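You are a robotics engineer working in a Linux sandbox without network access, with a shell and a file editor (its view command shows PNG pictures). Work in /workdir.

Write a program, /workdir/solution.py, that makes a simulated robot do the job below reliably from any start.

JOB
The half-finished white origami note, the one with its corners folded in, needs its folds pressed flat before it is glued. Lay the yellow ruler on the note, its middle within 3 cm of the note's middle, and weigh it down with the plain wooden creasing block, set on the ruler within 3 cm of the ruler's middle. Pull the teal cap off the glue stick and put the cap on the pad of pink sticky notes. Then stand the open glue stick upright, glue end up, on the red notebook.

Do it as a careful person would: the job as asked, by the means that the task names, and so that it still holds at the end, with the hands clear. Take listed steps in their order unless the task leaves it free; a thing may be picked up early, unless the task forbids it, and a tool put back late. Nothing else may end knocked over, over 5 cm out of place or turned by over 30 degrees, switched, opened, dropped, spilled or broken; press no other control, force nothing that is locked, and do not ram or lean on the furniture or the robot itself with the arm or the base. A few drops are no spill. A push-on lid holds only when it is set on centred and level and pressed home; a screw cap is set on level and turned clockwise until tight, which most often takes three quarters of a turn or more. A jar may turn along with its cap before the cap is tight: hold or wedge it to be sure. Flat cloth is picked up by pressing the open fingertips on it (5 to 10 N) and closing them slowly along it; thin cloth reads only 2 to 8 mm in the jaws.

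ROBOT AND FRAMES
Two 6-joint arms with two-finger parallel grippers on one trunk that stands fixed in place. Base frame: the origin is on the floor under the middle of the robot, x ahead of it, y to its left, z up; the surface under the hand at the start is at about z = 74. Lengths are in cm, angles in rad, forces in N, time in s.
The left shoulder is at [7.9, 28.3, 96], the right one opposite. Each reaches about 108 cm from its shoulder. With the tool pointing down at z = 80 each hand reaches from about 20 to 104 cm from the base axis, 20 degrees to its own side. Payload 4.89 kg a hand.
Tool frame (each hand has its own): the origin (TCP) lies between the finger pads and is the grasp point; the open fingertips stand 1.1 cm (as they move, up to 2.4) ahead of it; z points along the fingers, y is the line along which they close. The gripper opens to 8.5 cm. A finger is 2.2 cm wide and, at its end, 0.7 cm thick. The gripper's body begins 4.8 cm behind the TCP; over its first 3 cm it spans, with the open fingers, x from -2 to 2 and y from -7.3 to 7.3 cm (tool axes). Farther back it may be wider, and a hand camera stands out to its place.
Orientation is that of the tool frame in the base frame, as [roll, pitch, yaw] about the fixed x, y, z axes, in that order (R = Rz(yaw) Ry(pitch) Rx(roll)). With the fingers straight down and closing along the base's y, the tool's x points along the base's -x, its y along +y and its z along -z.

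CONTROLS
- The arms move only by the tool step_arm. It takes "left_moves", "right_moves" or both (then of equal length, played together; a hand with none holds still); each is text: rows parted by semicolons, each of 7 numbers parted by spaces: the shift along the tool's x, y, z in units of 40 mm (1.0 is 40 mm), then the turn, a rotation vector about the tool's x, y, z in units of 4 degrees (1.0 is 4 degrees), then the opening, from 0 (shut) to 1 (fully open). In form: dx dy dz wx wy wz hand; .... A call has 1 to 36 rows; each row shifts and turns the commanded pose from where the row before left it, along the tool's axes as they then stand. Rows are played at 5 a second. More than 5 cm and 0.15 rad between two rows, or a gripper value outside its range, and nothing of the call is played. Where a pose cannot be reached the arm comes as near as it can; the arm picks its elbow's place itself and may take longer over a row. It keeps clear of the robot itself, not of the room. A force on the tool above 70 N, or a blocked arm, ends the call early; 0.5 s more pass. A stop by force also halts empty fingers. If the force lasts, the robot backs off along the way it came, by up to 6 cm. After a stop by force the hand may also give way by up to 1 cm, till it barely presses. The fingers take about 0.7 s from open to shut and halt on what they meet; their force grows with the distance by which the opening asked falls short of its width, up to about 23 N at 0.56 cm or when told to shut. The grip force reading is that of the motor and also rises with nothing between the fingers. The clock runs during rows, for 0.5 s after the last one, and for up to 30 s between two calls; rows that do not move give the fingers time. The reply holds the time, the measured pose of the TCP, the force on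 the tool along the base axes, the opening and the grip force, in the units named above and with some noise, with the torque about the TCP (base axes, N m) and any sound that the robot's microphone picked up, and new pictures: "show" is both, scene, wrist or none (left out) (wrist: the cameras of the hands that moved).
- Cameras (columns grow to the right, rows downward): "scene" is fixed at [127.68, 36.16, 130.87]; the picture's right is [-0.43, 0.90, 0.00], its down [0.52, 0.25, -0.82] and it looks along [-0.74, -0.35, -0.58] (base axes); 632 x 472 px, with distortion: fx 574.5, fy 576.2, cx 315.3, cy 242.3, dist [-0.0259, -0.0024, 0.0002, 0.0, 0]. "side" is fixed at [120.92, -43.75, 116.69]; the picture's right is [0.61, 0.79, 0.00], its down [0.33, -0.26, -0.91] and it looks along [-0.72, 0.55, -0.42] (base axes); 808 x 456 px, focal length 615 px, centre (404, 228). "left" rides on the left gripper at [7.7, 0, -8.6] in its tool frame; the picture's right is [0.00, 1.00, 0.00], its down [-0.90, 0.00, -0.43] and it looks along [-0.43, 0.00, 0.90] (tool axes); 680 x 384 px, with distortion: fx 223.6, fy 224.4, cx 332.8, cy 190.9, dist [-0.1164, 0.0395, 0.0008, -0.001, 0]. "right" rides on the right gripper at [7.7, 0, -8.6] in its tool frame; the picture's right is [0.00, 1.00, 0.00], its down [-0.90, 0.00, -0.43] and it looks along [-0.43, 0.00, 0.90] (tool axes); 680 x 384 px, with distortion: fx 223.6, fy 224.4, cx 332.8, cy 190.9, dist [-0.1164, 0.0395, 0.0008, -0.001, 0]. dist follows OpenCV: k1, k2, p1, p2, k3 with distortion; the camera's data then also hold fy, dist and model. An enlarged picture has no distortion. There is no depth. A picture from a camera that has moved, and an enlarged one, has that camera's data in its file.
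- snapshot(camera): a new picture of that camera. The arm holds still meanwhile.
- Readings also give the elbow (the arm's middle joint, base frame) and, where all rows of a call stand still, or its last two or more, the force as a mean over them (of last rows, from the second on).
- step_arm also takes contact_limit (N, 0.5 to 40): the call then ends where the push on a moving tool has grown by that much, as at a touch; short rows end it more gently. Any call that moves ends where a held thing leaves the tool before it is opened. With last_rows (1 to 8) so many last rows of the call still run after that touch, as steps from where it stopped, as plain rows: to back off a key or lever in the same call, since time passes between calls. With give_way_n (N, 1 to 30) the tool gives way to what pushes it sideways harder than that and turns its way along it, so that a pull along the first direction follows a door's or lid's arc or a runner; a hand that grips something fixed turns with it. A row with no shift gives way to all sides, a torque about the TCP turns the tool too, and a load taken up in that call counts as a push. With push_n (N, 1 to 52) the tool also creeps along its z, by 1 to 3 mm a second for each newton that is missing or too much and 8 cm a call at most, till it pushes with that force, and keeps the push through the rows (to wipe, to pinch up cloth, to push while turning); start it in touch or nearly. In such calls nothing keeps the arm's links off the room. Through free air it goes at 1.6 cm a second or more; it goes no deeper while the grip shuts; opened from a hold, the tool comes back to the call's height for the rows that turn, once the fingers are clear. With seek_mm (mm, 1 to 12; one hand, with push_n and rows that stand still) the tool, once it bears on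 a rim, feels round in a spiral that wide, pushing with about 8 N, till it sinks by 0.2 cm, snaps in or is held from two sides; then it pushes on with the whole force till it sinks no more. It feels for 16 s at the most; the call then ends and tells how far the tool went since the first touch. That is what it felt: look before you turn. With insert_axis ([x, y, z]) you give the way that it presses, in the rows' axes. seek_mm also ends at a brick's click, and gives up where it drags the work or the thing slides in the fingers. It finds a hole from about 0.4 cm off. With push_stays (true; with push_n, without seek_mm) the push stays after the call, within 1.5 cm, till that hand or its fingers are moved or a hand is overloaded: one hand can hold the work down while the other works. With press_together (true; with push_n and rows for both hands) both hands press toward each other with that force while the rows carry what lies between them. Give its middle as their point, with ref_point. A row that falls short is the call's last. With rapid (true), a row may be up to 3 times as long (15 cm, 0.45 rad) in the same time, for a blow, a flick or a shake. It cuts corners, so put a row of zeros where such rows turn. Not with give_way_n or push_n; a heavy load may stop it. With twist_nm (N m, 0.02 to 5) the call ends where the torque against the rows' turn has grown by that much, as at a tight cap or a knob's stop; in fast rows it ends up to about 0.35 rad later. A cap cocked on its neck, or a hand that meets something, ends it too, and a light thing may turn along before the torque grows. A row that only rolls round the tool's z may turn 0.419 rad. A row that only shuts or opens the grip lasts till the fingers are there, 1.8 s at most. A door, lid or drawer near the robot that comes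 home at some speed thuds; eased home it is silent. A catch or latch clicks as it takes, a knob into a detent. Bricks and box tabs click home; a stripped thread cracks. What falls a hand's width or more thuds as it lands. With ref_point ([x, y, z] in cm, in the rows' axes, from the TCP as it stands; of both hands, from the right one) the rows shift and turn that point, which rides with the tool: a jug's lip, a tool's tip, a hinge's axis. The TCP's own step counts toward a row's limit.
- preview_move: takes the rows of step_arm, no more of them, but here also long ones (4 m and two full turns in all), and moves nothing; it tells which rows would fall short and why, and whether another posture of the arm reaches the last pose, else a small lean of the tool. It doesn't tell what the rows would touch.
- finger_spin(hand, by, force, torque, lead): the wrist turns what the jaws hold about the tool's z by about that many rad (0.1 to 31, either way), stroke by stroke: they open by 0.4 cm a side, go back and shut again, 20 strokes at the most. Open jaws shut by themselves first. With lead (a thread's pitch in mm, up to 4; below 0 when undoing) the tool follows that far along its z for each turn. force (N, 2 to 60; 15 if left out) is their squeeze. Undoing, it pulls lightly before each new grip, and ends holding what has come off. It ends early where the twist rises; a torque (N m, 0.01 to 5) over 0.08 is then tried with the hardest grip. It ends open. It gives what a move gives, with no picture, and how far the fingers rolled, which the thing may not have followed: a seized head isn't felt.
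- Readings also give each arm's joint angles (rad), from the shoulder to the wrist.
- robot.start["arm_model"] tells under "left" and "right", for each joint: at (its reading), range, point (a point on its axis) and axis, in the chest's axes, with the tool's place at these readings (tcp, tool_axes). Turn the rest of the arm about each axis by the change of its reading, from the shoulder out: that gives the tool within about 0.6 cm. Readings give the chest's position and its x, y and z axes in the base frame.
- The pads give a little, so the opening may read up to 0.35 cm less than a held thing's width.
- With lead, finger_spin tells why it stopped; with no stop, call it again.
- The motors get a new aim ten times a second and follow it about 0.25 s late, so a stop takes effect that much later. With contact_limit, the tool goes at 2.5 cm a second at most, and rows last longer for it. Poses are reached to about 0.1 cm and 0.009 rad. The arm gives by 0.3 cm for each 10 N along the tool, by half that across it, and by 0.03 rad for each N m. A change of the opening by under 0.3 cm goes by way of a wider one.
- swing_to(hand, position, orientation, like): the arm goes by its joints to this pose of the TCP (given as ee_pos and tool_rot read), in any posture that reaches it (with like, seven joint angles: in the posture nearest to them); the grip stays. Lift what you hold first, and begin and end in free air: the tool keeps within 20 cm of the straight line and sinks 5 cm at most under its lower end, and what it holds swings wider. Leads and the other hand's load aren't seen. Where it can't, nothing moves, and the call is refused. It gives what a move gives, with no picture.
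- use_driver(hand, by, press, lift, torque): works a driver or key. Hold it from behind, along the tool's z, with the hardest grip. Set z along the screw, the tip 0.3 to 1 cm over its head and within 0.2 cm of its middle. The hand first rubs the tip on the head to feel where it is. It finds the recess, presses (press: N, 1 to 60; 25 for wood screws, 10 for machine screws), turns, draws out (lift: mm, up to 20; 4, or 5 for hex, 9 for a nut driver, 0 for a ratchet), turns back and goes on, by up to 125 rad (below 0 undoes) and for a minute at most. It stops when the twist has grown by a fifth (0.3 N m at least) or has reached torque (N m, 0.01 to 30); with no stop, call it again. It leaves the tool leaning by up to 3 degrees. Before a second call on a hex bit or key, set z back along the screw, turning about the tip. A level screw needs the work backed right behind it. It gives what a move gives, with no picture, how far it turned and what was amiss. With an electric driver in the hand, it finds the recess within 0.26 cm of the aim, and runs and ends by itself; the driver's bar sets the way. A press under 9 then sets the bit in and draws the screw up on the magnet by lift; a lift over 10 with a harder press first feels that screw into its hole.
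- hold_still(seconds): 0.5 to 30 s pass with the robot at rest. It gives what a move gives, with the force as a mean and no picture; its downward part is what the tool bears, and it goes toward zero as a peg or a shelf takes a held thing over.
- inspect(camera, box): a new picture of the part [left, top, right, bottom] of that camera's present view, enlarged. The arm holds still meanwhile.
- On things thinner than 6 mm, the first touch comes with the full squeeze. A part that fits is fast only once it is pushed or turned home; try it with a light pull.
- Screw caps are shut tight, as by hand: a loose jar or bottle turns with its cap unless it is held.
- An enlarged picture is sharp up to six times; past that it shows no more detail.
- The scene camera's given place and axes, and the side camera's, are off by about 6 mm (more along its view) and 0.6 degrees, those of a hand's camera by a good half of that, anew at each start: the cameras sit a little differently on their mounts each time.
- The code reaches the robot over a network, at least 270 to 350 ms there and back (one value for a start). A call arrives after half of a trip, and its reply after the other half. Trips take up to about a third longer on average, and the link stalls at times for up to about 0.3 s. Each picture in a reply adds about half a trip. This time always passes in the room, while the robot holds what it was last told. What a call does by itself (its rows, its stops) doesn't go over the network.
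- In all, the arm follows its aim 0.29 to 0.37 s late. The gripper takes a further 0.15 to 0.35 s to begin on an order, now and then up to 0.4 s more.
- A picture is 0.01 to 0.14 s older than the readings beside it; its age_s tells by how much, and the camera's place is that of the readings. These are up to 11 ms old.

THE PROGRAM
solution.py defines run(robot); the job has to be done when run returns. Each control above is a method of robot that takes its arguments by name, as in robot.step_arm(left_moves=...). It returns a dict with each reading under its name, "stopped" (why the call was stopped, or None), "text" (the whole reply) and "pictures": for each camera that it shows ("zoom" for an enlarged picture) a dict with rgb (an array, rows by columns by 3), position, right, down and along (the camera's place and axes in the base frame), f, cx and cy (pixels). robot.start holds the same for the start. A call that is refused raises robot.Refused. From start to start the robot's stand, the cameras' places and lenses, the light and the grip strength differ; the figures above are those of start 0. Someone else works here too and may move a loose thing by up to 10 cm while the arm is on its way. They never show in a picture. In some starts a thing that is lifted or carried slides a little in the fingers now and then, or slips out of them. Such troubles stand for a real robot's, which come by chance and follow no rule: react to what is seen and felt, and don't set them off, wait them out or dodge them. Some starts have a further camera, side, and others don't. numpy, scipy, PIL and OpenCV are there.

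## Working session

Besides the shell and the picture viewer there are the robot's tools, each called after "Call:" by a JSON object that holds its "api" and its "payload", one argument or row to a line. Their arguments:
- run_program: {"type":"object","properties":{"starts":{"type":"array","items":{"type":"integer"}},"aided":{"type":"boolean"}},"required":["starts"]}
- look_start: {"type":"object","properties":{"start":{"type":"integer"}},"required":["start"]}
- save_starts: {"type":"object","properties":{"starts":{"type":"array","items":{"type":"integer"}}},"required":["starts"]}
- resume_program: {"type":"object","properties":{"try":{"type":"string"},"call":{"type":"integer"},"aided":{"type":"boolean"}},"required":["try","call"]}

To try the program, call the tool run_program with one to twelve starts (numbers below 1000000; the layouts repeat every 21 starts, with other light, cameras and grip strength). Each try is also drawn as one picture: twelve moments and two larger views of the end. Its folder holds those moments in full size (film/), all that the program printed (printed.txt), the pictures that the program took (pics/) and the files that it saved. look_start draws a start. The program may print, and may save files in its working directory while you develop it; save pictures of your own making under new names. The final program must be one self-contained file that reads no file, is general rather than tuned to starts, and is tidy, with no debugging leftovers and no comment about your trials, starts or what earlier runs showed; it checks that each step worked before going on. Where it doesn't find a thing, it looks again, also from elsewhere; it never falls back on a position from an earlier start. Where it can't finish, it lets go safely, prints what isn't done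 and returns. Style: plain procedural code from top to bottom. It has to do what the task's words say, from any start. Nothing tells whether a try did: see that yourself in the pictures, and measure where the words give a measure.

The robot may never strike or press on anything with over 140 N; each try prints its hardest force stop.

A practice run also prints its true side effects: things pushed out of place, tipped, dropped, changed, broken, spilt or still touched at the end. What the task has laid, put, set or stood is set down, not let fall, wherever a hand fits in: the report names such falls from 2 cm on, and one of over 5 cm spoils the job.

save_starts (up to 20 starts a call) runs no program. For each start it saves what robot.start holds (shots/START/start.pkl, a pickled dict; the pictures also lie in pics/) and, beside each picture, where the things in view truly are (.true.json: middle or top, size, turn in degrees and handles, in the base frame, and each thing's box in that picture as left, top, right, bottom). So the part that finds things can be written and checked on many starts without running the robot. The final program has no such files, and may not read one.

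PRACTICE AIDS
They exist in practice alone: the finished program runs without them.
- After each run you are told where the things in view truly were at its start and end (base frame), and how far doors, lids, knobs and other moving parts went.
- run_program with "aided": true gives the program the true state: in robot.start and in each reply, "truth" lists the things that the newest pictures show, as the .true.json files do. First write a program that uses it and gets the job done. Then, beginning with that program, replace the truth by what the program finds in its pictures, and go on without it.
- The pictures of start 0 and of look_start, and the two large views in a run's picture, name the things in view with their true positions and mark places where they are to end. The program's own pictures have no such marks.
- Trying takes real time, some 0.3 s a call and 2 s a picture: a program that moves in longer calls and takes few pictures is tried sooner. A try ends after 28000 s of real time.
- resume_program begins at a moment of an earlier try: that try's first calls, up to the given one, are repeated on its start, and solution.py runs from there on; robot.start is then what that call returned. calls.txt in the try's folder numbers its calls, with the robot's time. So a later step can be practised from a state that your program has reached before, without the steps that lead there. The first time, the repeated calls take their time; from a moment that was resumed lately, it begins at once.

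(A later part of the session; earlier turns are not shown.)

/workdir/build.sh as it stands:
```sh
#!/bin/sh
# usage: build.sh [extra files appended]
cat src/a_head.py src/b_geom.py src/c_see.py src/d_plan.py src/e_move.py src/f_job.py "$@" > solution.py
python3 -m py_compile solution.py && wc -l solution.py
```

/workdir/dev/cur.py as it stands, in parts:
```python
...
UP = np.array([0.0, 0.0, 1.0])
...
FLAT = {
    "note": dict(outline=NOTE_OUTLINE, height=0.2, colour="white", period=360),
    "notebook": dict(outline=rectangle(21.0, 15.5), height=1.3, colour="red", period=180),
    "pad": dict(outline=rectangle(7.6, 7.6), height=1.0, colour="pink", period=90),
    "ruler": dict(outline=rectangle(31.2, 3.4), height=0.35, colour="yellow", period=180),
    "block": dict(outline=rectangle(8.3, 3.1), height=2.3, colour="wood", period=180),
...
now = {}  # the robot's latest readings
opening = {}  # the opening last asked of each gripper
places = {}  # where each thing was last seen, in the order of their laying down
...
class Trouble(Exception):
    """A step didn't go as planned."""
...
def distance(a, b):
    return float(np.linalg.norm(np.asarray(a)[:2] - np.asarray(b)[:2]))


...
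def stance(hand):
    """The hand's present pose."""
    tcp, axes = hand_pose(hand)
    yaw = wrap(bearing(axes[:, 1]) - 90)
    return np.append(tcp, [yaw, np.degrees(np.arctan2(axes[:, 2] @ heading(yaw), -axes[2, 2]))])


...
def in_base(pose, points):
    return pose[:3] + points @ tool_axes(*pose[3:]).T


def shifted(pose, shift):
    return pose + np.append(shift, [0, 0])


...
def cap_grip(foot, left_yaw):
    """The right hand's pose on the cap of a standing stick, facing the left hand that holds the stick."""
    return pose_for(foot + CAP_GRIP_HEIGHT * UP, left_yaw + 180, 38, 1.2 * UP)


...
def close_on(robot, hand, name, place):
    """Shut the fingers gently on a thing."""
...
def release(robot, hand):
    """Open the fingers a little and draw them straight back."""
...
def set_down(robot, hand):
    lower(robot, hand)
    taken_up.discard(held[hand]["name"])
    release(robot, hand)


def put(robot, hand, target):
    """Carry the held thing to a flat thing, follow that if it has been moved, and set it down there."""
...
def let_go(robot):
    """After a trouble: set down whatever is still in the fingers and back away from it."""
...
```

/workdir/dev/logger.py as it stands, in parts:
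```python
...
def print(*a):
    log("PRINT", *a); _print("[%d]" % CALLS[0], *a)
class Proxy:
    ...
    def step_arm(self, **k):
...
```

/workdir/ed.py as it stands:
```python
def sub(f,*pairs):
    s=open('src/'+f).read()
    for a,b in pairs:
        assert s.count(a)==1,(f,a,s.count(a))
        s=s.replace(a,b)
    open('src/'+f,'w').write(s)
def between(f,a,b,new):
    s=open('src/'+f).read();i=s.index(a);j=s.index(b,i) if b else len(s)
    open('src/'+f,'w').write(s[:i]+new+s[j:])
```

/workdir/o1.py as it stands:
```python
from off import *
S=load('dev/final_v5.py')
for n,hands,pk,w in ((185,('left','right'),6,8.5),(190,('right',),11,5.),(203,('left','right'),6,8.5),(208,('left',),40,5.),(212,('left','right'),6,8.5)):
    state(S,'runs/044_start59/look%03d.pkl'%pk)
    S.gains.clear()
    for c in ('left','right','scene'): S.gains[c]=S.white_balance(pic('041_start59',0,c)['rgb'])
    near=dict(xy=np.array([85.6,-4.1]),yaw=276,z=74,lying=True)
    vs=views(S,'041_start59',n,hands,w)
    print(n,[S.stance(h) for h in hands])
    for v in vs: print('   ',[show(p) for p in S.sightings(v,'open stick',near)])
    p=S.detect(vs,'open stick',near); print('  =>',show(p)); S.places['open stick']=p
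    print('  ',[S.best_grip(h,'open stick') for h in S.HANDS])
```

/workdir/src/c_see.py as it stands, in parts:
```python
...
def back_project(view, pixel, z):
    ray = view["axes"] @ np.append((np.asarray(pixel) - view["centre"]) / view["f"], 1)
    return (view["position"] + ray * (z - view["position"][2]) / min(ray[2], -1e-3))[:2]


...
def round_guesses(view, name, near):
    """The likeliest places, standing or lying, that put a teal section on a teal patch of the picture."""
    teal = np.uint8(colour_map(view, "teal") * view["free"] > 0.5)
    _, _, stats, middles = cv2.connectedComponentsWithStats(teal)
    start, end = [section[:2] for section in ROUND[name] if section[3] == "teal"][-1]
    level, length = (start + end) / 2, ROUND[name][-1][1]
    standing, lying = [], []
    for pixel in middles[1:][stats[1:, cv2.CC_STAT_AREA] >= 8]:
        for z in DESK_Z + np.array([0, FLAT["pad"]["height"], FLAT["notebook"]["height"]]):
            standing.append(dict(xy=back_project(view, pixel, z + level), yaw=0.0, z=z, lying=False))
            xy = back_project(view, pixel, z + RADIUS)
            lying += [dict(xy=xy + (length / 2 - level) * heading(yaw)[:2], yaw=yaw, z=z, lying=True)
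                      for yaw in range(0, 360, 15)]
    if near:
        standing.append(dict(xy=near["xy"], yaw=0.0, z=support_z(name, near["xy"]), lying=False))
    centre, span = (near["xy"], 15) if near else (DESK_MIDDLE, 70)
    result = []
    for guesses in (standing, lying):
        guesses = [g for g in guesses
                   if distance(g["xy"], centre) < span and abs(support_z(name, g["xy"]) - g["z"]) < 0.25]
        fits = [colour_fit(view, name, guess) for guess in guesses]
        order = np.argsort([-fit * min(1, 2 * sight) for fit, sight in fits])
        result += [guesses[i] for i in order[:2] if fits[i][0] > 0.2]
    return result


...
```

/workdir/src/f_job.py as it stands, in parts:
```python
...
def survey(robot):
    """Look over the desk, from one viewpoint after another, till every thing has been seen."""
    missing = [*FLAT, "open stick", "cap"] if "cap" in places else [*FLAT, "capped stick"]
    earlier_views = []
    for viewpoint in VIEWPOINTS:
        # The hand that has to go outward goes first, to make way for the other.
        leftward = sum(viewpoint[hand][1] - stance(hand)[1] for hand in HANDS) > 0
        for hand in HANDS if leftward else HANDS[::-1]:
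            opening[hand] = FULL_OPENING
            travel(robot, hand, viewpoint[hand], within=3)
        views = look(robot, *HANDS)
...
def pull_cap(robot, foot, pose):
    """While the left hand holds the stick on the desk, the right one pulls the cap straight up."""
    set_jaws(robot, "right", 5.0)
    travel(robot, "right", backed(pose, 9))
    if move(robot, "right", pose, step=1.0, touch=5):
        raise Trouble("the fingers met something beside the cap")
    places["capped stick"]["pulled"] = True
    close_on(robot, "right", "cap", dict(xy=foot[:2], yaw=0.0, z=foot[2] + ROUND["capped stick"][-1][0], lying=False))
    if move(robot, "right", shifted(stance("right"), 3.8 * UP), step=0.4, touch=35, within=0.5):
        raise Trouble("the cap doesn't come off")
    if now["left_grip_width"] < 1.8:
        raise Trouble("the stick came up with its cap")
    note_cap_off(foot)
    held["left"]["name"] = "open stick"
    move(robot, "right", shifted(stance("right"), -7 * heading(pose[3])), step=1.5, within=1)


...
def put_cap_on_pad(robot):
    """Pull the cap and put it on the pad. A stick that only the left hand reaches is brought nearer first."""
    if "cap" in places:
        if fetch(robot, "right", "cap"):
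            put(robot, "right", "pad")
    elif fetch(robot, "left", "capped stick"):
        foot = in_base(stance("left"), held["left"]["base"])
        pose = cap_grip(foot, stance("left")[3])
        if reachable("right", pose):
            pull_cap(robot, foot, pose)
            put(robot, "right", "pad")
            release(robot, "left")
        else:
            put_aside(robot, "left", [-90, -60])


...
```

```bash
cd /workdir; cat > /tmp/e.py <<'E'
from ed import *
sub("f_job.py", ('''    if move(robot, "right", shifted(stance("right"), 3.8 * UP), step=0.4, touch=35, within=0.5):
        raise Trouble("the cap doesn't come off")
    if now["left_grip_width"] < 1.8:
        raise Trouble("the stick came up with its cap")
''','''    # Stick and cap may slide in the fingers under the pull, so the cap goes well clear before it goes aside.
    for rise, step in ((3, 0.2), (4, 0.4)):
        if move(robot, "right", shifted(stance("right"), rise * UP), step=step, touch=35, within=0.5):
            raise Trouble("the cap doesn't come off")
        if now["left_grip_width"] < 1.8:
            raise Trouble("the stick came up with its cap")
'''),('''            release(robot, "left")
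''','''            set_down(robot, "left")
'''),('''[*FLAT, "open stick", "cap"] if''','''[*FLAT, "cap", "open stick"] if'''))
sub("c_see.py", ('''    standing, lying = [], []
    for pixel in middles[1:][stats[1:, cv2.CC_STAT_AREA] >= 8]:
''','''    patches, cap = middles[1:][stats[1:, cv2.CC_STAT_AREA] >= 8], places.get("cap")
    if name != "cap" and cap and cap["camera"]:
        # The cap on something pale looks much like the stick's foot.
        patches = [pixel for pixel in patches if distance(back_project(view, pixel, cap["z"] + 1.5), cap["xy"]) > 2]
    standing, lying = [], []
    for pixel in patches:
'''))
E
python3 /tmp/e.py
cat > dev/exp5.py <<'E'


# ---- experiment: the pull, whole, from the moment at which the left fingers stand round the stick
SLIDE = 0
def tell(robot, tag):
    r = robot.snapshot(camera="left")
    t = {t["name"]: t for t in r["truth"]}
    print(tag, *[(t[n]["centre"], t[n]["tilt"]) for n in ("glue stick", "glue stick cap") if n in t],
          "L", stance("left")[:3], now["left_force"], now["left_grip_width"], "R", stance("right")[:3])
_move = move
WATCH = [False]
def move(robot, hand, pose, **k):
    if k.get("touch") == 35 and not WATCH[0]:
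        WATCH[0] = True
        if SLIDE:
            now.update(robot.step_arm(left_moves="0 0 0 0 0 0 0.35; 0 0 0 0 0 0 0.35"))
            _move(robot, hand, shifted(stance(hand), SLIDE * UP), step=0.5)
            now.update(robot.step_arm(left_moves="0 0 0 0 0 0 0; 0 0 0 0 0 0 0"))
    r = _move(robot, hand, pose, **k)
    if WATCH[0]: tell(robot, "moved " + hand)
    return r
def _run(robot):
    now.update(robot.start); opening.update(left=7.0, right=8.5)
    p = stance("left")
    foot = in_base(p, 1.15 * UP); foot[2] = 74
    for n, xy, yaw, z in (("note", (81.6, -22.3), 121, 74), ("notebook", (87, 18), 0, 74), ("pad", (100, -13), 0, 74), ("ruler", (81.5, -21.7), 121, 74.2), ("block", (81.3, -21.9), 121, 74.55)):
        places[n] = dict(xy=np.array(xy, float), yaw=yaw, z=z, slope=0, camera="right")
    places["capped stick"] = dict(xy=foot[:2], yaw=0., z=74., lying=False, camera=None)
    close_on(robot, "left", "capped stick", places["capped stick"])
    try:
        pull_cap(robot, foot, cap_grip(foot, p[3]))
        put(robot, "right", "pad")
        set_down(robot, "left")
    except Trouble as t:
        print("Trouble", t); let_go(robot)
E
./build.sh dev/logger.py dev/exp5.py
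```

```text
1289 solution.py
```

Call:
{"api": "resume_program", "payload": {
  "try": "041_start59",
  "call": 135,
  "aided": true
}}

```text
start 59: the program ran to its end; ended at 438 s after 31 calls; force stops 0; side effects: none; picture: runs/045_start59/film.png
truly, at the start (base frame, cm): ruler middle [65.5, 18.9, 74.1], turned -90.0 degrees; folded note middle [82.1, -22.0, 74.4]; creasing block middle [80.0, 2.0, 75.2], turned -90.0 degrees; glue stick middle [93.0, 0.0, 78.5], turned -90.0 degrees; notebook middle [87.0, 18.0, 74.6], turned -90.0 degrees; glue stick cap middle [93.0, 0.0, 82.2], turned -90.0 degrees; sticky notes middle [100.0, -13.0, 74.5], turned -90.0 degrees
truly, at the end (base frame, cm): ruler middle [81.5, -21.7, 74.2], turned -59.0 degrees; folded note middle [82.1, -22.1, 74.1]; creasing block middle [81.3, -21.9, 75.6], turned -58.0 degrees; glue stick middle [85.2, 0.1, 78.5], turned -121.0 degrees; notebook middle [87.0, 18.0, 74.6], turned -90.0 degrees; glue stick cap middle [100.0, -12.9, 76.5], turned 167.0 degrees; sticky notes middle [100.0, -13.0, 74.5], turned -90.0 degrees; pencil middle [107.9, -36.1, 82.7], turned -89.0 degrees; pencil pot middle [106.0, -36.9, 78.8], turned -90.0 degrees; colored pencil middle [107.9, -36.9, 82.6], turned -90.0 degrees; colored pencil middle [107.9, -37.7, 82.7], turned -91.0 degrees; eraser middle [106.3, -41.3, 74.9], turned -34.0 degrees; hole punch lever middle [109.8, 30.0, 79.5], turned to -0.0 degrees (shut 0.0, open 27.0); hole punch middle [108.7, 29.9, 76.2], turned -84.0 degrees; tape roll middle [107.8, -46.0, 78.3], turned -20.0 degrees; tape dispenser middle [108.2, -46.2, 76.8], turned -20.0 degrees
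truly, parts that move: hole punch lever turns from 0 (shut) to 27 (open) degrees: -0 at the start, -0 to -0 on the way, -0 at the end; crayon case lid turns from 0 (shut) to 115 (open) degrees: -0 at the start, -0 to -0 on the way, -0 at the end
[10] moved right ([85.1, 0.1, 79.2], 0) ([85.2, 0.0, 85.0], 0) L [85.15  0.9  77.41] [0.4, 0.0, -0.6] 2.47 R [85.12 -0.76 86.4 ]
[11] moved right ([85.1, 0.1, 79.2], 0) ([85.1, -0.2, 89.1], 0) L [85.14  0.9  77.41] [-0.2, 0.4, -0.2] 2.47 R [85.13 -0.94 90.45]
[12] moved right ([85.1, 0.1, 79.2], 0) ([85.0, -6.9, 89.0], 0) L [85.15  0.92 77.39] [-0.2, 0.1, -1.4] 2.47 R [85.03 -7.72 90.38]
[13] moved right ([85.1, 0.1, 79.2], 0) ([85.0, -7.1, 80.2], 0) L [85.14  0.92 77.4 ] [0.0, -0.4, 0.1] 2.47 R [85.05 -7.83 81.58]
[15] moved right ([85.1, 0.1, 79.2], 0) ([100.0, -13.1, 80.0], 1) L [85.14  0.92 77.4 ] [-0.1, 0.8, -1.3] 2.47 R [ 99.26 -13.32  81.37]
[17] moved right ([85.1, 0.1, 79.2], 0) ([100.1, -12.9, 76.6], 1) L [85.14  0.92 77.4 ] [-0.4, 0.4, -0.4] 2.47 R [ 99.37 -13.14  77.95]
[19] moved right ([85.1, 0.1, 79.2], 0) ([100.0, -12.9, 76.5], 0) L [85.15  0.91 77.39] [0.8, 0.7, -1.0] 2.47 R [ 94.06 -15.05  84.99]
[20] moved left ([85.2, 0.1, 78.5], 0) ([100.0, -12.9, 76.5], 0) L [85.21  0.94 76.67] [-0.2, 0.5, -0.6] 2.47 R [ 94.06 -15.05  85.05]
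[22] moved left ([85.2, 0.1, 78.5], 0) ([100.0, -12.9, 76.5], 0) L [84.94  7.4  83.06] [-0.1, 0.8, 0.3] 4.44 R [ 94.07 -15.03  85.05]
```

```bash
cd /workdir; sed -i 's/^SLIDE = .*/SLIDE = 2.3/' dev/exp5.py; ./build.sh dev/logger.py dev/exp5.py
```

```text
1289 solution.py
```

Call:
{"api": "resume_program", "payload": {
  "try": "041_start59",
  "call": 135,
  "aided": true
}}

```text
start 59: the program ran to its end; ended at 439 s after 33 calls; force stops 0; side effects: none; picture: runs/046_start59/film.png
truly, at the start (base frame, cm): ruler middle [65.5, 18.9, 74.1], turned -90.0 degrees; folded note middle [82.1, -22.0, 74.4]; creasing block middle [80.0, 2.0, 75.2], turned -90.0 degrees; glue stick middle [93.0, 0.0, 78.5], turned -90.0 degrees; notebook middle [87.0, 18.0, 74.6], turned -90.0 degrees; glue stick cap middle [93.0, 0.0, 82.2], turned -90.0 degrees; sticky notes middle [100.0, -13.0, 74.5], turned -90.0 degrees
truly, at the end (base frame, cm): ruler middle [81.5, -21.7, 74.2], turned -59.0 degrees; folded note middle [82.1, -22.1, 74.1]; creasing block middle [81.3, -21.9, 75.6], turned -58.0 degrees; glue stick middle [85.1, -0.1, 78.5], turned -121.0 degrees; notebook middle [87.0, 18.0, 74.6], turned -90.0 degrees; glue stick cap middle [99.9, -13.0, 76.5], turned 166.0 degrees; sticky notes middle [100.0, -13.0, 74.5], turned -90.0 degrees; pencil middle [107.9, -36.1, 82.7], turned -89.0 degrees; pencil pot middle [106.0, -36.9, 78.8], turned -90.0 degrees; colored pencil middle [107.9, -36.9, 82.6], turned -90.0 degrees; colored pencil middle [107.9, -37.7, 82.7], turned -91.0 degrees; eraser middle [106.3, -41.3, 74.9], turned -34.0 degrees; hole punch lever middle [109.8, 30.0, 79.5], turned to -0.0 degrees (shut 0.0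, open 27.0); hole punch middle [108.7, 29.9, 76.2], turned -84.0 degrees; tape roll middle [107.8, -46.0, 78.3], turned -20.0 degrees; tape dispenser middle [108.2, -46.2, 76.8], turned -20.0 degrees
truly, parts that move: hole punch lever turns from 0 (shut) to 27 (open) degrees: -0 at the start, -0 to -0 on the way, -0 at the end; crayon case lid turns from 0 (shut) to 115 (open) degrees: -0 at the start, -0 to -0 on the way, -0 at the end
[13] moved right ([85.2, 0.1, 81.2], 1) ([85.2, 0.1, 84.9], 0) L [85.24  1.01 77.87] [-1.4, 2.6, 8.1] 2.48 R [85.15 -0.66 86.24]
[14] moved right ([85.1, 0.0, 80.7], 1) ([85.2, 0.0, 89.1], 0) L [85.16  0.9  77.4 ] [0.0, -0.1, -1.6] 2.48 R [85.16 -0.79 90.52]
[15] moved right ([85.1, 0.0, 80.7], 1) ([85.1, -7.0, 89.1], 0) L [85.16  0.89 77.4 ] [-0.1, -0.1, -1.0] 2.48 R [85.15 -7.79 90.5 ]
[16] moved right ([85.1, 0.0, 80.7], 1) ([85.1, -7.0, 80.1], 1) L [85.15  0.9  77.4 ] [0.1, -0.2, -0.5] 2.48 R [85.07 -7.77 81.49]
[17] moved right ([85.1, 0.0, 80.7], 1) ([100.0, -12.9, 80.0], 1) L [85.15  0.91 77.4 ] [-0.6, 0.3, -0.5] 2.48 R [ 99.3  -13.18  81.42]
[19] moved right ([85.1, 0.0, 80.7], 1) ([99.9, -13.0, 76.6], 1) L [85.15  0.9  77.4 ] [-0.4, -0.4, 0.1] 2.48 R [ 99.2  -13.3   77.92]
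[21] moved right ([85.1, 0.0, 80.7], 1) ([99.9, -13.0, 76.5], 0) L [85.16  0.9  77.39] [-0.5, 0.1, -0.5] 2.48 R [ 94.1  -15.11  84.98]
[22] moved left ([85.1, 0.0, 79.8], 1) ([99.9, -13.0, 76.5], 0) L [85.15  0.9  76.49] [-0.3, 0.0, 0.4] 2.48 R [ 94.11 -15.11  84.98]
[24] moved left ([85.1, -0.1, 78.5], 0) ([99.9, -13.0, 76.5], 0) L [85.18  7.37 82.78] [0.1, 0.4, -0.3] 4.52 R [ 94.11 -15.12  84.97]
```

```bash
cd /workdir; ./build.sh; awk 'length>120' solution.py | wc -l; cp solution.py dev/final_v6.py; sed -i 's/final_v5/final_v6/' o1.py; python3 o1.py | grep -e "=>" -e "^[0-9]" | cut -c1-100
```

```text
1197 solution.py
0
185 [array([ 74.16,  26.14, 101.98,  -0.28,   0.51]), array([ 79.84, -12.  , 102.08,   0.19,   0.27]
  => [85.62 -4.29] z74.0 yaw 278 LY right s0.71
190 [array([ 87.24, -15.28,  87.21, -83.17, -44.7 ])]
  => [85.59 -3.94] z74.0 yaw 276 LY right s0.82
203 [array([ 74.24,  25.86, 101.94,   0.2 ,   0.32]), array([ 80.01, -12.07, 102.1 ,   0.03,   0.26]
  => [85.64 -4.36] z74.0 yaw 278 LY right s0.72
208 [array([ 86.78,  -3.76,  88.99, -35.14,  45.61])]
  => [85.54 -4.7 ] z74.0 yaw 275 LY left s0.61
212 [array([ 74.02,  26.12, 101.92,   0.15,   0.47]), array([ 79.96, -12.15, 102.42,  -0.01,   0.27]
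  => [85.68 -4.18] z74.0 yaw 278 LY right s0.68
```

Call:
{"api": "run_program", "payload": {
  "starts": [88,89,90,91,92,93,94,95,96,97,98,99],
  "aided": false
}}

```text
start 88: the program ran to its end; ended at 416 s after 162 calls; force stops 0; side effects: none; picture: runs/047_start88/film.png
truly, at the start (base frame, cm): ruler middle [65.5, 18.9, 74.1], turned -90.0 degrees; folded note middle [82.1, -22.0, 74.4]; creasing block middle [80.0, 2.0, 75.2], turned -90.0 degrees; glue stick middle [93.0, 0.0, 78.5], turned -90.0 degrees; notebook middle [87.0, 18.0, 74.6], turned -90.0 degrees; origami square middle [70.5, 57.0, 74.0]; glue stick cap middle [93.0, 0.0, 82.2], turned -90.0 degrees
truly, at the end (base frame, cm): ruler middle [81.2, -21.9, 74.2], turned -59.0 degrees; folded note middle [82.1, -22.0, 74.1]; creasing block middle [80.9, -22.0, 75.6], turned -59.0 degrees; glue stick middle [86.9, 17.1, 79.8], turned -121.0 degrees; notebook middle [87.0, 18.0, 74.6], turned -90.0 degrees; glue stick cap middle [99.9, -13.2, 76.5], turned 170.0 degrees; sticky notes middle [100.0, -13.0, 74.5], turned -90.0 degrees; pencil middle [107.9, -36.1, 82.7], turned -89.0 degrees; origami square middle [70.5, 57.0, 74.0]; hole punch lever middle [109.8, 30.0, 79.5], turned to -0.0 degrees (shut 0.0, open 27.0); colored pencil middle [107.9, -37.7, 82.7], turned -91.0 degrees; pencil pot middle [106.0, -36.9, 78.8], turned -90.0 degrees
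truly, parts that move: hole punch lever turns from 0 (shut) to 27 (open) degrees: -0 at the start, -0 to -0 on the way, -0 at the end; crayon case lid turns from 0 (shut) to 115 (open) degrees: -0 at the start, -0 to -0 on the way, -0 at the end; embosser lever turns from 0 (shut) to 18 (open) degrees: -0 at the start, -0 to -0 on the way, -0 at the end; pencil sharpener crank turns from 0 (shut) to 360 (open) degrees: 0 at the start, 0 to 0 on the way, 0 at the end
All done.

start 89: the program ran to its end; ended at 430 s after 152 calls; force stops 0; side effects: none; picture: runs/047_start89/film.png
truly, at the start (base frame, cm): ruler middle [65.5, 23.9, 74.1], turned -90.0 degrees; folded note middle [82.1, -17.0, 74.4]; creasing block middle [80.0, 7.0, 75.2], turned -90.0 degrees; glue stick middle [93.0, 5.0, 78.5], turned -90.0 degrees; notebook middle [87.0, 23.0, 74.6], turned -90.0 degrees; origami square middle [70.5, 62.0, 74.0]; origami square middle [88.0, 63.5, 74.0]; glue stick cap middle [93.0, 5.0, 82.2], turned -90.0 degrees
truly, at the end (base frame, cm): ruler middle [81.6, -16.6, 74.2], turned -60.0 degrees; folded note middle [82.1, -17.0, 74.1]; creasing block middle [81.1, -16.6, 75.6], turned -61.0 degrees; glue stick middle [86.8, 22.3, 79.8], turned -120.0 degrees; notebook middle [87.0, 23.0, 74.6], turned -90.0 degrees; glue stick cap middle [99.8, -8.0, 76.5], turned 170.0 degrees; sticky notes middle [100.0, -8.0, 74.5], turned -90.0 degrees; pencil middle [107.9, -31.1, 82.7], turned -89.0 degrees; colored pencil middle [107.9, -31.9, 82.6], turned -90.0 degrees; colored pencil middle [107.9, -32.7, 82.7], turned -91.0 degrees; pencil pot middle [106.0, -31.9, 78.8], turned -90.0 degrees; hole punch lever middle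 [109.8, 35.0, 79.5], turned to -0.0 degrees (shut 0.0, open 27.0)
truly, parts that move: hole punch lever turns from 0 (shut) to 27 (open) degrees: -0 at the start, -0 to -0 on the way, -0 at the end; crayon case lid turns from 0 (shut) to 115 (open) degrees: -0 at the start, -0 to -0 on the way, -0 at the end; embosser lever turns from 0 (shut) to 18 (open) degrees: -0 at the start, -0 to -0 on the way, -0 at the end; pencil sharpener crank turns from 0 (shut) to 360 (open) degrees: 0 at the start, 0 to 0 on the way, 0 at the end
All done.

start 90: the program ran to its end; ended at 526 s after 189 calls; force stops 0; side effects: none; picture: runs/047_start90/film.png
truly, at the start (base frame, cm): ruler middle [60.5, 18.9, 74.1], turned -90.0 degrees; folded note middle [77.1, -22.0, 74.4]; creasing block middle [75.0, 2.0, 75.2], turned -90.0 degrees; glue stick middle [88.0, 0.0, 78.5], turned -90.0 degrees; notebook middle [82.0, 18.0, 74.6], turned -90.0 degrees; origami square middle [65.5, 57.0, 74.0]
truly, at the end (base frame, cm): ruler middle [76.9, -22.3, 74.2], turned -59.0 degrees; folded note middle [77.1, -22.1, 74.1]; creasing block middle [76.8, -22.3, 75.6], turned -59.0 degrees; glue stick middle [82.0, 17.8, 79.8], turned -90.0 degrees; notebook middle [82.0, 18.0, 74.6], turned -90.0 degrees; glue stick cap middle [94.7, -13.2, 76.5], turned -160.0 degrees; sticky notes middle [95.0, -13.0, 74.5], turned -90.0 degrees; hole punch lever middle [104.8, 30.0, 79.5], turned to -0.0 degrees (shut 0.0, open 27.0); pencil middle [102.9, -36.1, 82.7], turned -89.0 degrees; colored pencil middle [102.9, -36.9, 82.6], turned -90.0 degrees; colored pencil middle [102.9, -37.7, 82.7], turned -91.0 degrees; pencil pot middle [101.0, -36.9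, 78.8], turned -90.0 degrees; hole punch middle [103.7, 29.9, 76.2], turned -84.0 degrees; embosser lever middle [104.4, 44.4, 78.8], turned to -0.0 degrees (shut 0.0, open 18.0); origami square middle [65.5, 57.0, 74.0]; origami square middle [83.0, 58.5, 74.0]
truly, parts that move: hole punch lever turns from 0 (shut) to 27 (open) degrees: -0 at the start, -0 to -0 on the way, -0 at the end; embosser lever turns from 0 (shut) to 18 (open) degrees: -0 at the start, -0 to -0 on the way, -0 at the end; crayon case lid turns from 0 (shut) to 115 (open) degrees: -0 at the start, -0 to -0 on the way, -0 at the end; pencil sharpener crank turns from 0 (shut) to 360 (open) degrees: 0 at the start, 0 to 0 on the way, 0 at the end
Trouble: the ruler slipped from the fingers
Trouble: the ruler has been moved
Trouble: the ruler slipped from the fingers
All done.

start 91: the program ran to its end; ended at 464 s after 170 calls; force stops 0; side effects: none; picture: runs/047_start91/film.png
truly, at the start (base frame, cm): ruler middle [65.5, 18.9, 74.1], turned -90.0 degrees; folded note middle [82.1, -22.0, 74.4]; creasing block middle [80.0, 2.0, 75.2], turned -90.0 degrees; glue stick middle [93.0, 0.0, 78.5], turned -90.0 degrees; notebook middle [87.0, 18.0, 74.6], turned -90.0 degrees; origami square middle [70.5, 57.0, 74.0]
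truly, at the end (base frame, cm): ruler middle [81.3, -21.7, 74.2], turned -60.0 degrees; folded note middle [82.1, -22.0, 74.1]; creasing block middle [81.1, -21.8, 75.6], turned -60.0 degrees; glue stick middle [87.0, 16.9, 79.8], turned -119.0 degrees; notebook middle [87.0, 18.0, 74.6], turned -90.0 degrees; glue stick cap middle [99.5, -13.2, 76.5], turned 165.0 degrees; sticky notes middle [100.0, -13.0, 74.5], turned -90.0 degrees; pencil middle [107.9, -36.1, 82.7], turned -89.0 degrees; origami square middle [70.5, 57.0, 74.0]; hole punch lever middle [109.8, 30.0, 79.5], turned to -0.0 degrees (shut 0.0, open 27.0); colored pencil middle [107.9, -37.7, 82.7], turned -91.0 degrees; pencil pot middle [106.0, -36.9, 78.8], turned -90.0 degrees; hole punch middle [108.7, 29.9, 76.2], turned -84.0 degrees
truly, parts that move: hole punch lever turns from 0 (shut) to 27 (open) degrees: -0 at the start, -0 to -0 on the way, -0 at the end; embosser lever turns from 0 (shut) to 18 (open) degrees: -0 at the start, -0 to -0 on the way, -0 at the end; crayon case lid turns from 0 (shut) to 115 (open) degrees: -0 at the start, -0 to -0 on the way, -0 at the end; pencil sharpener crank turns from 0 (shut) to 360 (open) degrees: 0 at the start, 0 to 0 on the way, 0 at the end
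Trouble: the block slipped from the fingers
All done.

start 92: the program ran to its end; ended at 432 s after 153 calls; force stops 0; side effects: none; picture: runs/047_start92/film.png
truly, at the start (base frame, cm): ruler middle [65.5, 23.9, 74.1], turned -90.0 degrees; folded note middle [82.1, -17.0, 74.4]; creasing block middle [80.0, 7.0, 75.2], turned -90.0 degrees; glue stick middle [93.0, 5.0, 78.5], turned -90.0 degrees; notebook middle [87.0, 23.0, 74.6], turned -90.0 degrees; glue stick cap middle [93.0, 5.0, 82.2], turned -90.0 degrees; origami square middle [70.5, 62.0, 74.0]
truly, at the end (base frame, cm): ruler middle [81.7, -16.9, 74.2], turned -60.0 degrees; folded note middle [82.0, -17.0, 74.1]; creasing block middle [81.2, -17.1, 75.6], turned -60.0 degrees; glue stick middle [86.8, 22.5, 79.8], turned -119.0 degrees; notebook middle [87.0, 23.0, 74.6], turned -90.0 degrees; glue stick cap middle [100.4, -8.1, 76.5], turned 169.0 degrees; sticky notes middle [100.0, -8.0, 74.5], turned -90.0 degrees; pencil middle [107.9, -31.1, 82.7], turned -89.0 degrees; colored pencil middle [107.9, -31.9, 82.6], turned -90.0 degrees; colored pencil middle [107.9, -32.7, 82.7], turned -91.0 degrees; pencil pot middle [106.0, -31.9, 78.8], turned -90.0 degrees; hole punch lever middle [109.8, 35.0, 79.5], turned to -0.0 degrees (shut 0.0, open 27.0)
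truly, parts that move: hole punch lever turns from 0 (shut) to 27 (open) degrees: -0 at the start, -0 to -0 on the way, -0 at the end; crayon case lid turns from 0 (shut) to 115 (open) degrees: -0 at the start, -0 to -0 on the way, -0 at the end; embosser lever turns from 0 (shut) to 18 (open) degrees: -0 at the start, -0 to -0 on the way, -0 at the end; pencil sharpener crank turns from 0 (shut) to 360 (open) degrees: 0 at the start, 0 to 0 on the way, 0 at the end
All done.

start 93: the program ran to its end; ended at 348 s after 134 calls; force stops 0; side effects: none; picture: runs/047_start93/film.png
truly, at the start (base frame, cm): ruler middle [60.5, 18.9, 74.1], turned -90.0 degrees; folded note middle [77.1, -22.0, 74.4]; creasing block middle [75.0, 2.0, 75.2], turned -90.0 degrees; glue stick middle [88.0, 0.0, 78.5], turned -90.0 degrees; notebook middle [82.0, 18.0, 74.6], turned -90.0 degrees; origami square middle [65.5, 57.0, 74.0]; origami square middle [83.0, 58.5, 74.0]; embosser lever middle [104.4, 44.4, 78.8], turned to -0.0 degrees (shut 0.0, open 18.0); hole punch lever middle [104.8, 30.0, 79.5], turned to -0.0 degrees (shut 0.0, open 27.0); glue stick cap middle [88.0, 0.0, 82.2], turned -90.0 degrees; star embosser middle [104.0, 44.5, 75.7], turned -98.0 degrees; pencil sharpener crank middle [104.0, 55.1, 79.1], turned to 0.0 degrees (shut 0.0, open 360.0); hole punch middle [103.7, 29.9, 76.2], turned -84.0 degrees
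truly, at the end (base frame, cm): ruler middle [76.7, -21.9, 74.2], turned -59.0 degrees; folded note middle [77.0, -22.1, 74.1]; creasing block middle [76.7, -22.1, 75.6], turned -59.0 degrees; glue stick middle [82.0, 18.5, 79.8], turned -89.0 degrees; notebook middle [82.0, 18.0, 74.6], turned -90.0 degrees; glue stick cap middle [95.1, -12.7, 76.5], turned -160.0 degrees; sticky notes middle [95.0, -13.0, 74.5], turned -90.0 degrees; pencil middle [102.9, -36.1, 82.7], turned -89.0 degrees; hole punch lever middle [104.8, 30.0, 79.5], turned to -0.0 degrees (shut 0.0, open 27.0); colored pencil middle [102.9, -36.9, 82.6], turned -90.0 degrees; colored pencil middle [102.9, -37.7, 82.7], turned -91.0 degrees; pencil pot middle [101.0, -36.9, 78.8], turned -90.0 degrees; hole punch middle [103.7, 29.9, 76.2], turned -84.0 degrees; embosser lever middle [104.4, 44.4, 78.8], turned to -0.0 degrees (shut 0.0, open 18.0); origami square middle [65.5, 57.0, 74.0]; origami square middle [83.0, 58.5, 74.0]
truly, parts that move: embosser lever turns from 0 (shut) to 18 (open) degrees: -0 at the start, -0 to -0 on the way, -0 at the end; hole punch lever turns from 0 (shut) to 27 (open) degrees: -0 at the start, -0 to -0 on the way, -0 at the end; pencil sharpener crank turns from 0 (shut) to 360 (open) degrees: 0 at the start, 0 to 0 on the way, 0 at the end; crayon case lid turns from 0 (shut) to 115 (open) degrees: -0 at the start, -0 to -0 on the way, -0 at the end
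All done.

start 94: the program ran to its end; ended at 431 s after 153 calls; force stops 0; side effects: none; picture: runs/047_start94/film.png
truly, at the start (base frame, cm): ruler middle [65.5, 18.9, 74.1], turned -90.0 degrees; folded note middle [82.1, -22.0, 74.4]; creasing block middle [80.0, 2.0, 75.2], turned -90.0 degrees; glue stick middle [93.0, 0.0, 78.5], turned -90.0 degrees; notebook middle [87.0, 18.0, 74.6], turned -90.0 degrees
truly, at the end (base frame, cm): ruler middle [81.5, -21.7, 74.2], turned -59.0 degrees; folded note middle [82.1, -22.0, 74.1]; creasing block middle [81.3, -21.7, 75.6], turned -59.0 degrees; glue stick middle [86.7, 18.2, 79.8], turned -115.0 degrees; notebook middle [87.0, 18.0, 74.6], turned -90.0 degrees; glue stick cap middle [99.5, -13.1, 76.5], turned 168.0 degrees; sticky notes middle [100.0, -13.0, 74.5], turned -90.0 degrees; pencil middle [107.9, -36.1, 82.7], turned -89.0 degrees; origami square middle [70.5, 57.0, 74.0]; colored pencil middle [107.9, -37.7, 82.7], turned -91.0 degrees; hole punch lever middle [109.8, 30.0, 79.5], turned to -0.0 degrees (shut 0.0, open 27.0); pencil pot middle [106.0, -36.9, 78.8], turned -90.0 degrees
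truly, parts that move: hole punch lever turns from 0 (shut) to 27 (open) degrees: -0 at the start, -0 to -0 on the way, -0 at the end; crayon case lid turns from 0 (shut) to 115 (open) degrees: -0 at the start, -0 to -0 on the way, -0 at the end; embosser lever turns from 0 (shut) to 18 (open) degrees: -0 at the start, -0 to -0 on the way, -0 at the end; pencil sharpener crank turns from 0 (shut) to 360 (open) degrees: 0 at the start, 0 to 0 on the way, 0 at the end
All done.

start 95: the program ran to its end; ended at 476 s after 182 calls; force stops 0; side effects: none; picture: runs/047_start95/film.png
truly, at the start (base frame, cm): ruler middle [65.5, 23.9, 74.1], turned -90.0 degrees; folded note middle [82.1, -17.0, 74.4]; creasing block middle [80.0, 7.0, 75.2], turned -90.0 degrees; glue stick middle [93.0, 5.0, 78.5], turned -90.0 degrees; notebook middle [87.0, 23.0, 74.6], turned -90.0 degrees; origami square middle [70.5, 62.0, 74.0]; glue stick cap middle [93.0, 5.0, 82.2], turned -90.0 degrees
truly, at the end (base frame, cm): ruler middle [81.3, -16.5, 74.2], turned -60.0 degrees; folded note middle [82.1, -17.0, 74.1]; creasing block middle [80.5, -16.7, 75.6], turned -60.0 degrees; glue stick middle [86.9, 22.5, 79.8], turned -120.0 degrees; notebook middle [87.0, 23.0, 74.6], turned -90.0 degrees; glue stick cap middle [99.4, -8.3, 76.5], turned 170.0 degrees; sticky notes middle [100.0, -8.0, 74.5], turned -90.0 degrees; pencil middle [107.9, -31.1, 82.7], turned -89.0 degrees; colored pencil middle [107.9, -31.9, 82.6], turned -90.0 degrees; colored pencil middle [107.9, -32.7, 82.7], turned -91.0 degrees; pencil pot middle [106.0, -31.9, 78.8], turned -90.0 degrees; hole punch lever middle [109.8, 35.0, 79.5], turned to -0.0 degrees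 (shut 0.0, open 27.0)
truly, parts that move: hole punch lever turns from 0 (shut) to 27 (open) degrees: -0 at the start, -0 to -0 on the way, -0 at the end; crayon case lid turns from 0 (shut) to 115 (open) degrees: -0 at the start, -0 to -0 on the way, -0 at the end; embosser lever turns from 0 (shut) to 18 (open) degrees: -0 at the start, -0 to -0 on the way, -0 at the end; pencil sharpener crank turns from 0 (shut) to 360 (open) degrees: 0 at the start, 0 to 0 on the way, 0 at the end
Trouble: the ruler has been moved
All done.

start 96: the program ran to its end; ended at 350 s after 127 calls; force stops 0; side effects: none; picture: runs/047_start96/film.png
truly, at the start (base frame, cm): ruler middle [60.5, 18.9, 74.1], turned -90.0 degrees; folded note middle [77.1, -22.0, 74.4]; creasing block middle [75.0, 2.0, 75.2], turned -90.0 degrees; glue stick middle [88.0, 0.0, 78.5], turned -90.0 degrees; notebook middle [82.0, 18.0, 74.6], turned -90.0 degrees; glue stick cap middle [88.0, 0.0, 82.2], turned -90.0 degrees; origami square middle [65.5, 57.0, 74.0]; origami square middle [83.0, 58.5, 74.0]; sticky notes middle [95.0, -13.0, 74.5], turned -90.0 degrees
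truly, at the end (base frame, cm): ruler middle [76.8, -22.3, 74.2], turned -60.0 degrees; folded note middle [77.0, -22.0, 74.1]; creasing block middle [76.6, -22.6, 75.6], turned -60.0 degrees; glue stick middle [81.9, 17.3, 79.8], turned -89.0 degrees; notebook middle [82.0, 18.0, 74.6], turned -90.0 degrees; glue stick cap middle [95.2, -13.0, 76.5], turned -160.0 degrees; sticky notes middle [95.0, -13.0, 74.5], turned -90.0 degrees; hole punch lever middle [104.8, 30.0, 79.5], turned to -0.0 degrees (shut 0.0, open 27.0); pencil middle [102.9, -36.1, 82.7], turned -89.0 degrees; colored pencil middle [102.9, -36.9, 82.6], turned -90.0 degrees; colored pencil middle [102.9, -37.7, 82.7], turned -91.0 degrees; pencil pot middle [101.0, -36.9, 78.8], turned -90.0 degrees; hole punch middle [103.7, 29.9, 76.2], turned -84.0 degrees; embosser lever middle [104.4, 44.4, 78.8], turned to -0.0 degrees (shut 0.0, open 18.0); origami square middle [65.5, 57.0, 74.0]; origami square middle [83.0, 58.5, 74.0]
truly, parts that move: hole punch lever turns from 0 (shut) to 27 (open) degrees: -0 at the start, -0 to -0 on the way, -0 at the end; embosser lever turns from 0 (shut) to 18 (open) degrees: -0 at the start, -0 to -0 on the way, -0 at the end; crayon case lid turns from 0 (shut) to 115 (open) degrees: -0 at the start, -0 to -0 on the way, -0 at the end; pencil sharpener crank turns from 0 (shut) to 360 (open) degrees: 0 at the start, 0 to 0 on the way, 0 at the end
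All done.

start 97: the program ran to its end; ended at 499 s after 177 calls; force stops 0; side effects: none; picture: runs/047_start97/film.png
truly, at the start (base frame, cm): ruler middle [65.5, 18.9, 74.1], turned -90.0 degrees; folded note middle [82.1, -22.0, 74.4]; creasing block middle [80.0, 2.0, 75.2], turned -90.0 degrees; glue stick middle [93.0, 0.0, 78.5], turned -90.0 degrees; notebook middle [87.0, 18.0, 74.6], turned -90.0 degrees; origami square middle [70.5, 57.0, 74.0]; origami square middle [88.0, 58.5, 74.0]; glue stick cap middle [93.0, 0.0, 82.2], turned -90.0 degrees
truly, at the end (base frame, cm): ruler middle [81.4, -21.7, 74.2], turned -60.0 degrees; folded note middle [82.1, -22.0, 74.1]; creasing block middle [80.9, -21.6, 75.6], turned -60.0 degrees; glue stick middle [86.9, 17.3, 79.8], turned -120.0 degrees; notebook middle [87.0, 18.0, 74.6], turned -90.0 degrees; origami square middle [70.5, 57.0, 74.0]; glue stick cap middle [99.4, -13.2, 76.5], turned 169.0 degrees; origami square middle [88.0, 58.5, 74.0]; sticky notes middle [100.0, -13.0, 74.5], turned -90.0 degrees
truly, parts that move: hole punch lever turns from 0 (shut) to 27 (open) degrees: -0 at the start, -0 to -0 on the way, -0 at the end; crayon case lid turns from 0 (shut) to 115 (open) degrees: -0 at the start, -0 to -0 on the way, -0 at the end; embosser lever turns from 0 (shut) to 18 (open) degrees: -0 at the start, -0 to -0 on the way, -0 at the end; pencil sharpener crank turns from 0 (shut) to 360 (open) degrees: 0 at the start, 0 to 0 on the way, 0 at the end
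Trouble: the ruler slipped from the fingers
All done.

start 98: the program ran to its end; ended at 416 s after 153 calls; force stops 0; side effects: none; picture: runs/047_start98/film.png
truly, at the start (base frame, cm): ruler middle [65.5, 23.9, 74.1], turned -90.0 degrees; folded note middle [82.1, -17.0, 74.4]; creasing block middle [80.0, 7.0, 75.2], turned -90.0 degrees; glue stick middle [93.0, 5.0, 78.5], turned -90.0 degrees; notebook middle [87.0, 23.0, 74.6], turned -90.0 degrees; glue stick cap middle [93.0, 5.0, 82.2], turned -90.0 degrees; origami square middle [70.5, 62.0, 74.0]; sticky notes middle [100.0, -8.0, 74.5], turned -90.0 degrees
truly, at the end (base frame, cm): ruler middle [81.6, -16.8, 74.2], turned -59.0 degrees; folded note middle [82.1, -17.0, 74.1]; creasing block middle [81.3, -17.0, 75.6], turned -59.0 degrees; glue stick middle [87.1, 22.0, 79.8], turned -120.0 degrees; notebook middle [87.0, 23.0, 74.6], turned -90.0 degrees; glue stick cap middle [99.8, -8.1, 76.5], turned 166.0 degrees; sticky notes middle [100.0, -8.0, 74.5], turned -90.0 degrees; pencil middle [107.9, -31.1, 82.7], turned -89.0 degrees; colored pencil middle [107.9, -31.9, 82.6], turned -90.0 degrees; colored pencil middle [107.9, -32.7, 82.7], turned -91.0 degrees; pencil pot middle [106.0, -31.9, 78.8], turned -90.0 degrees; hole punch lever middle [109.8, 35.0, 79.5], turned to -0.0 degrees (shut 0.0, open 27.0)
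truly, parts that move: hole punch lever turns from 0 (shut) to 27 (open) degrees: -0 at the start, -0 to -0 on the way, -0 at the end; crayon case lid turns from 0 (shut) to 115 (open) degrees: -0 at the start, -0 to -0 on the way, -0 at the end; embosser lever turns from 0 (shut) to 18 (open) degrees: -0 at the start, -0 to -0 on the way, -0 at the end; pencil sharpener crank turns from 0 (shut) to 360 (open) degrees: 0 at the start, 0 to 0 on the way, 0 at the end
All done.

start 99: the program ran to its end; ended at 475 s after 177 calls; force stops 0; side effects: none; picture: runs/047_start99/film.png
truly, at the start (base frame, cm): ruler middle [65.5, 18.9, 74.1], turned -90.0 degrees; folded note middle [82.1, -22.0, 74.4]; creasing block middle [80.0, 2.0, 75.2], turned -90.0 degrees; glue stick middle [93.0, 0.0, 78.5], turned -90.0 degrees; notebook middle [87.0, 18.0, 74.6], turned -90.0 degrees; glue stick cap middle [93.0, 0.0, 82.2], turned -90.0 degrees; sticky notes middle [100.0, -13.0, 74.5], turned -90.0 degrees
truly, at the end (base frame, cm): ruler middle [81.8, -22.1, 74.2], turned -59.0 degrees; folded note middle [82.1, -22.1, 74.1]; creasing block middle [81.5, -22.6, 75.6], turned -59.0 degrees; glue stick middle [86.9, 17.9, 79.8], turned -119.0 degrees; notebook middle [87.0, 18.0, 74.6], turned -90.0 degrees; glue stick cap middle [100.0, -13.6, 76.5], turned 169.0 degrees; sticky notes middle [100.0, -13.0, 74.5], turned -90.0 degrees; pencil middle [107.9, -36.1, 82.7], turned -89.0 degrees; origami square middle [70.5, 57.0, 74.0]; colored pencil middle [107.9, -36.9, 82.6], turned -90.0 degrees; hole punch lever middle [109.8, 30.0, 79.5], turned to -0.0 degrees (shut 0.0, open 27.0); colored pencil middle [107.9, -37.7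, 82.7], turned -91.0 degrees; pencil pot middle [106.0, -36.9, 78.8], turned -90.0 degrees; hole punch middle [108.7, 29.9, 76.2], turned -84.0 degrees
truly, parts that move: hole punch lever turns from 0 (shut) to 27 (open) degrees: -0 at the start, -0 to -0 on the way, -0 at the end; crayon case lid turns from 0 (shut) to 115 (open) degrees: -0 at the start, -0 to -0 on the way, -0 at the end; embosser lever turns from 0 (shut) to 18 (open) degrees: -0 at the start, -0 to -0 on the way, -0 at the end; pencil sharpener crank turns from 0 (shut) to 360 (open) degrees: 0 at the start, 0 to 0 on the way, 0 at the end
Trouble: the block slipped from the fingers
All done.
```

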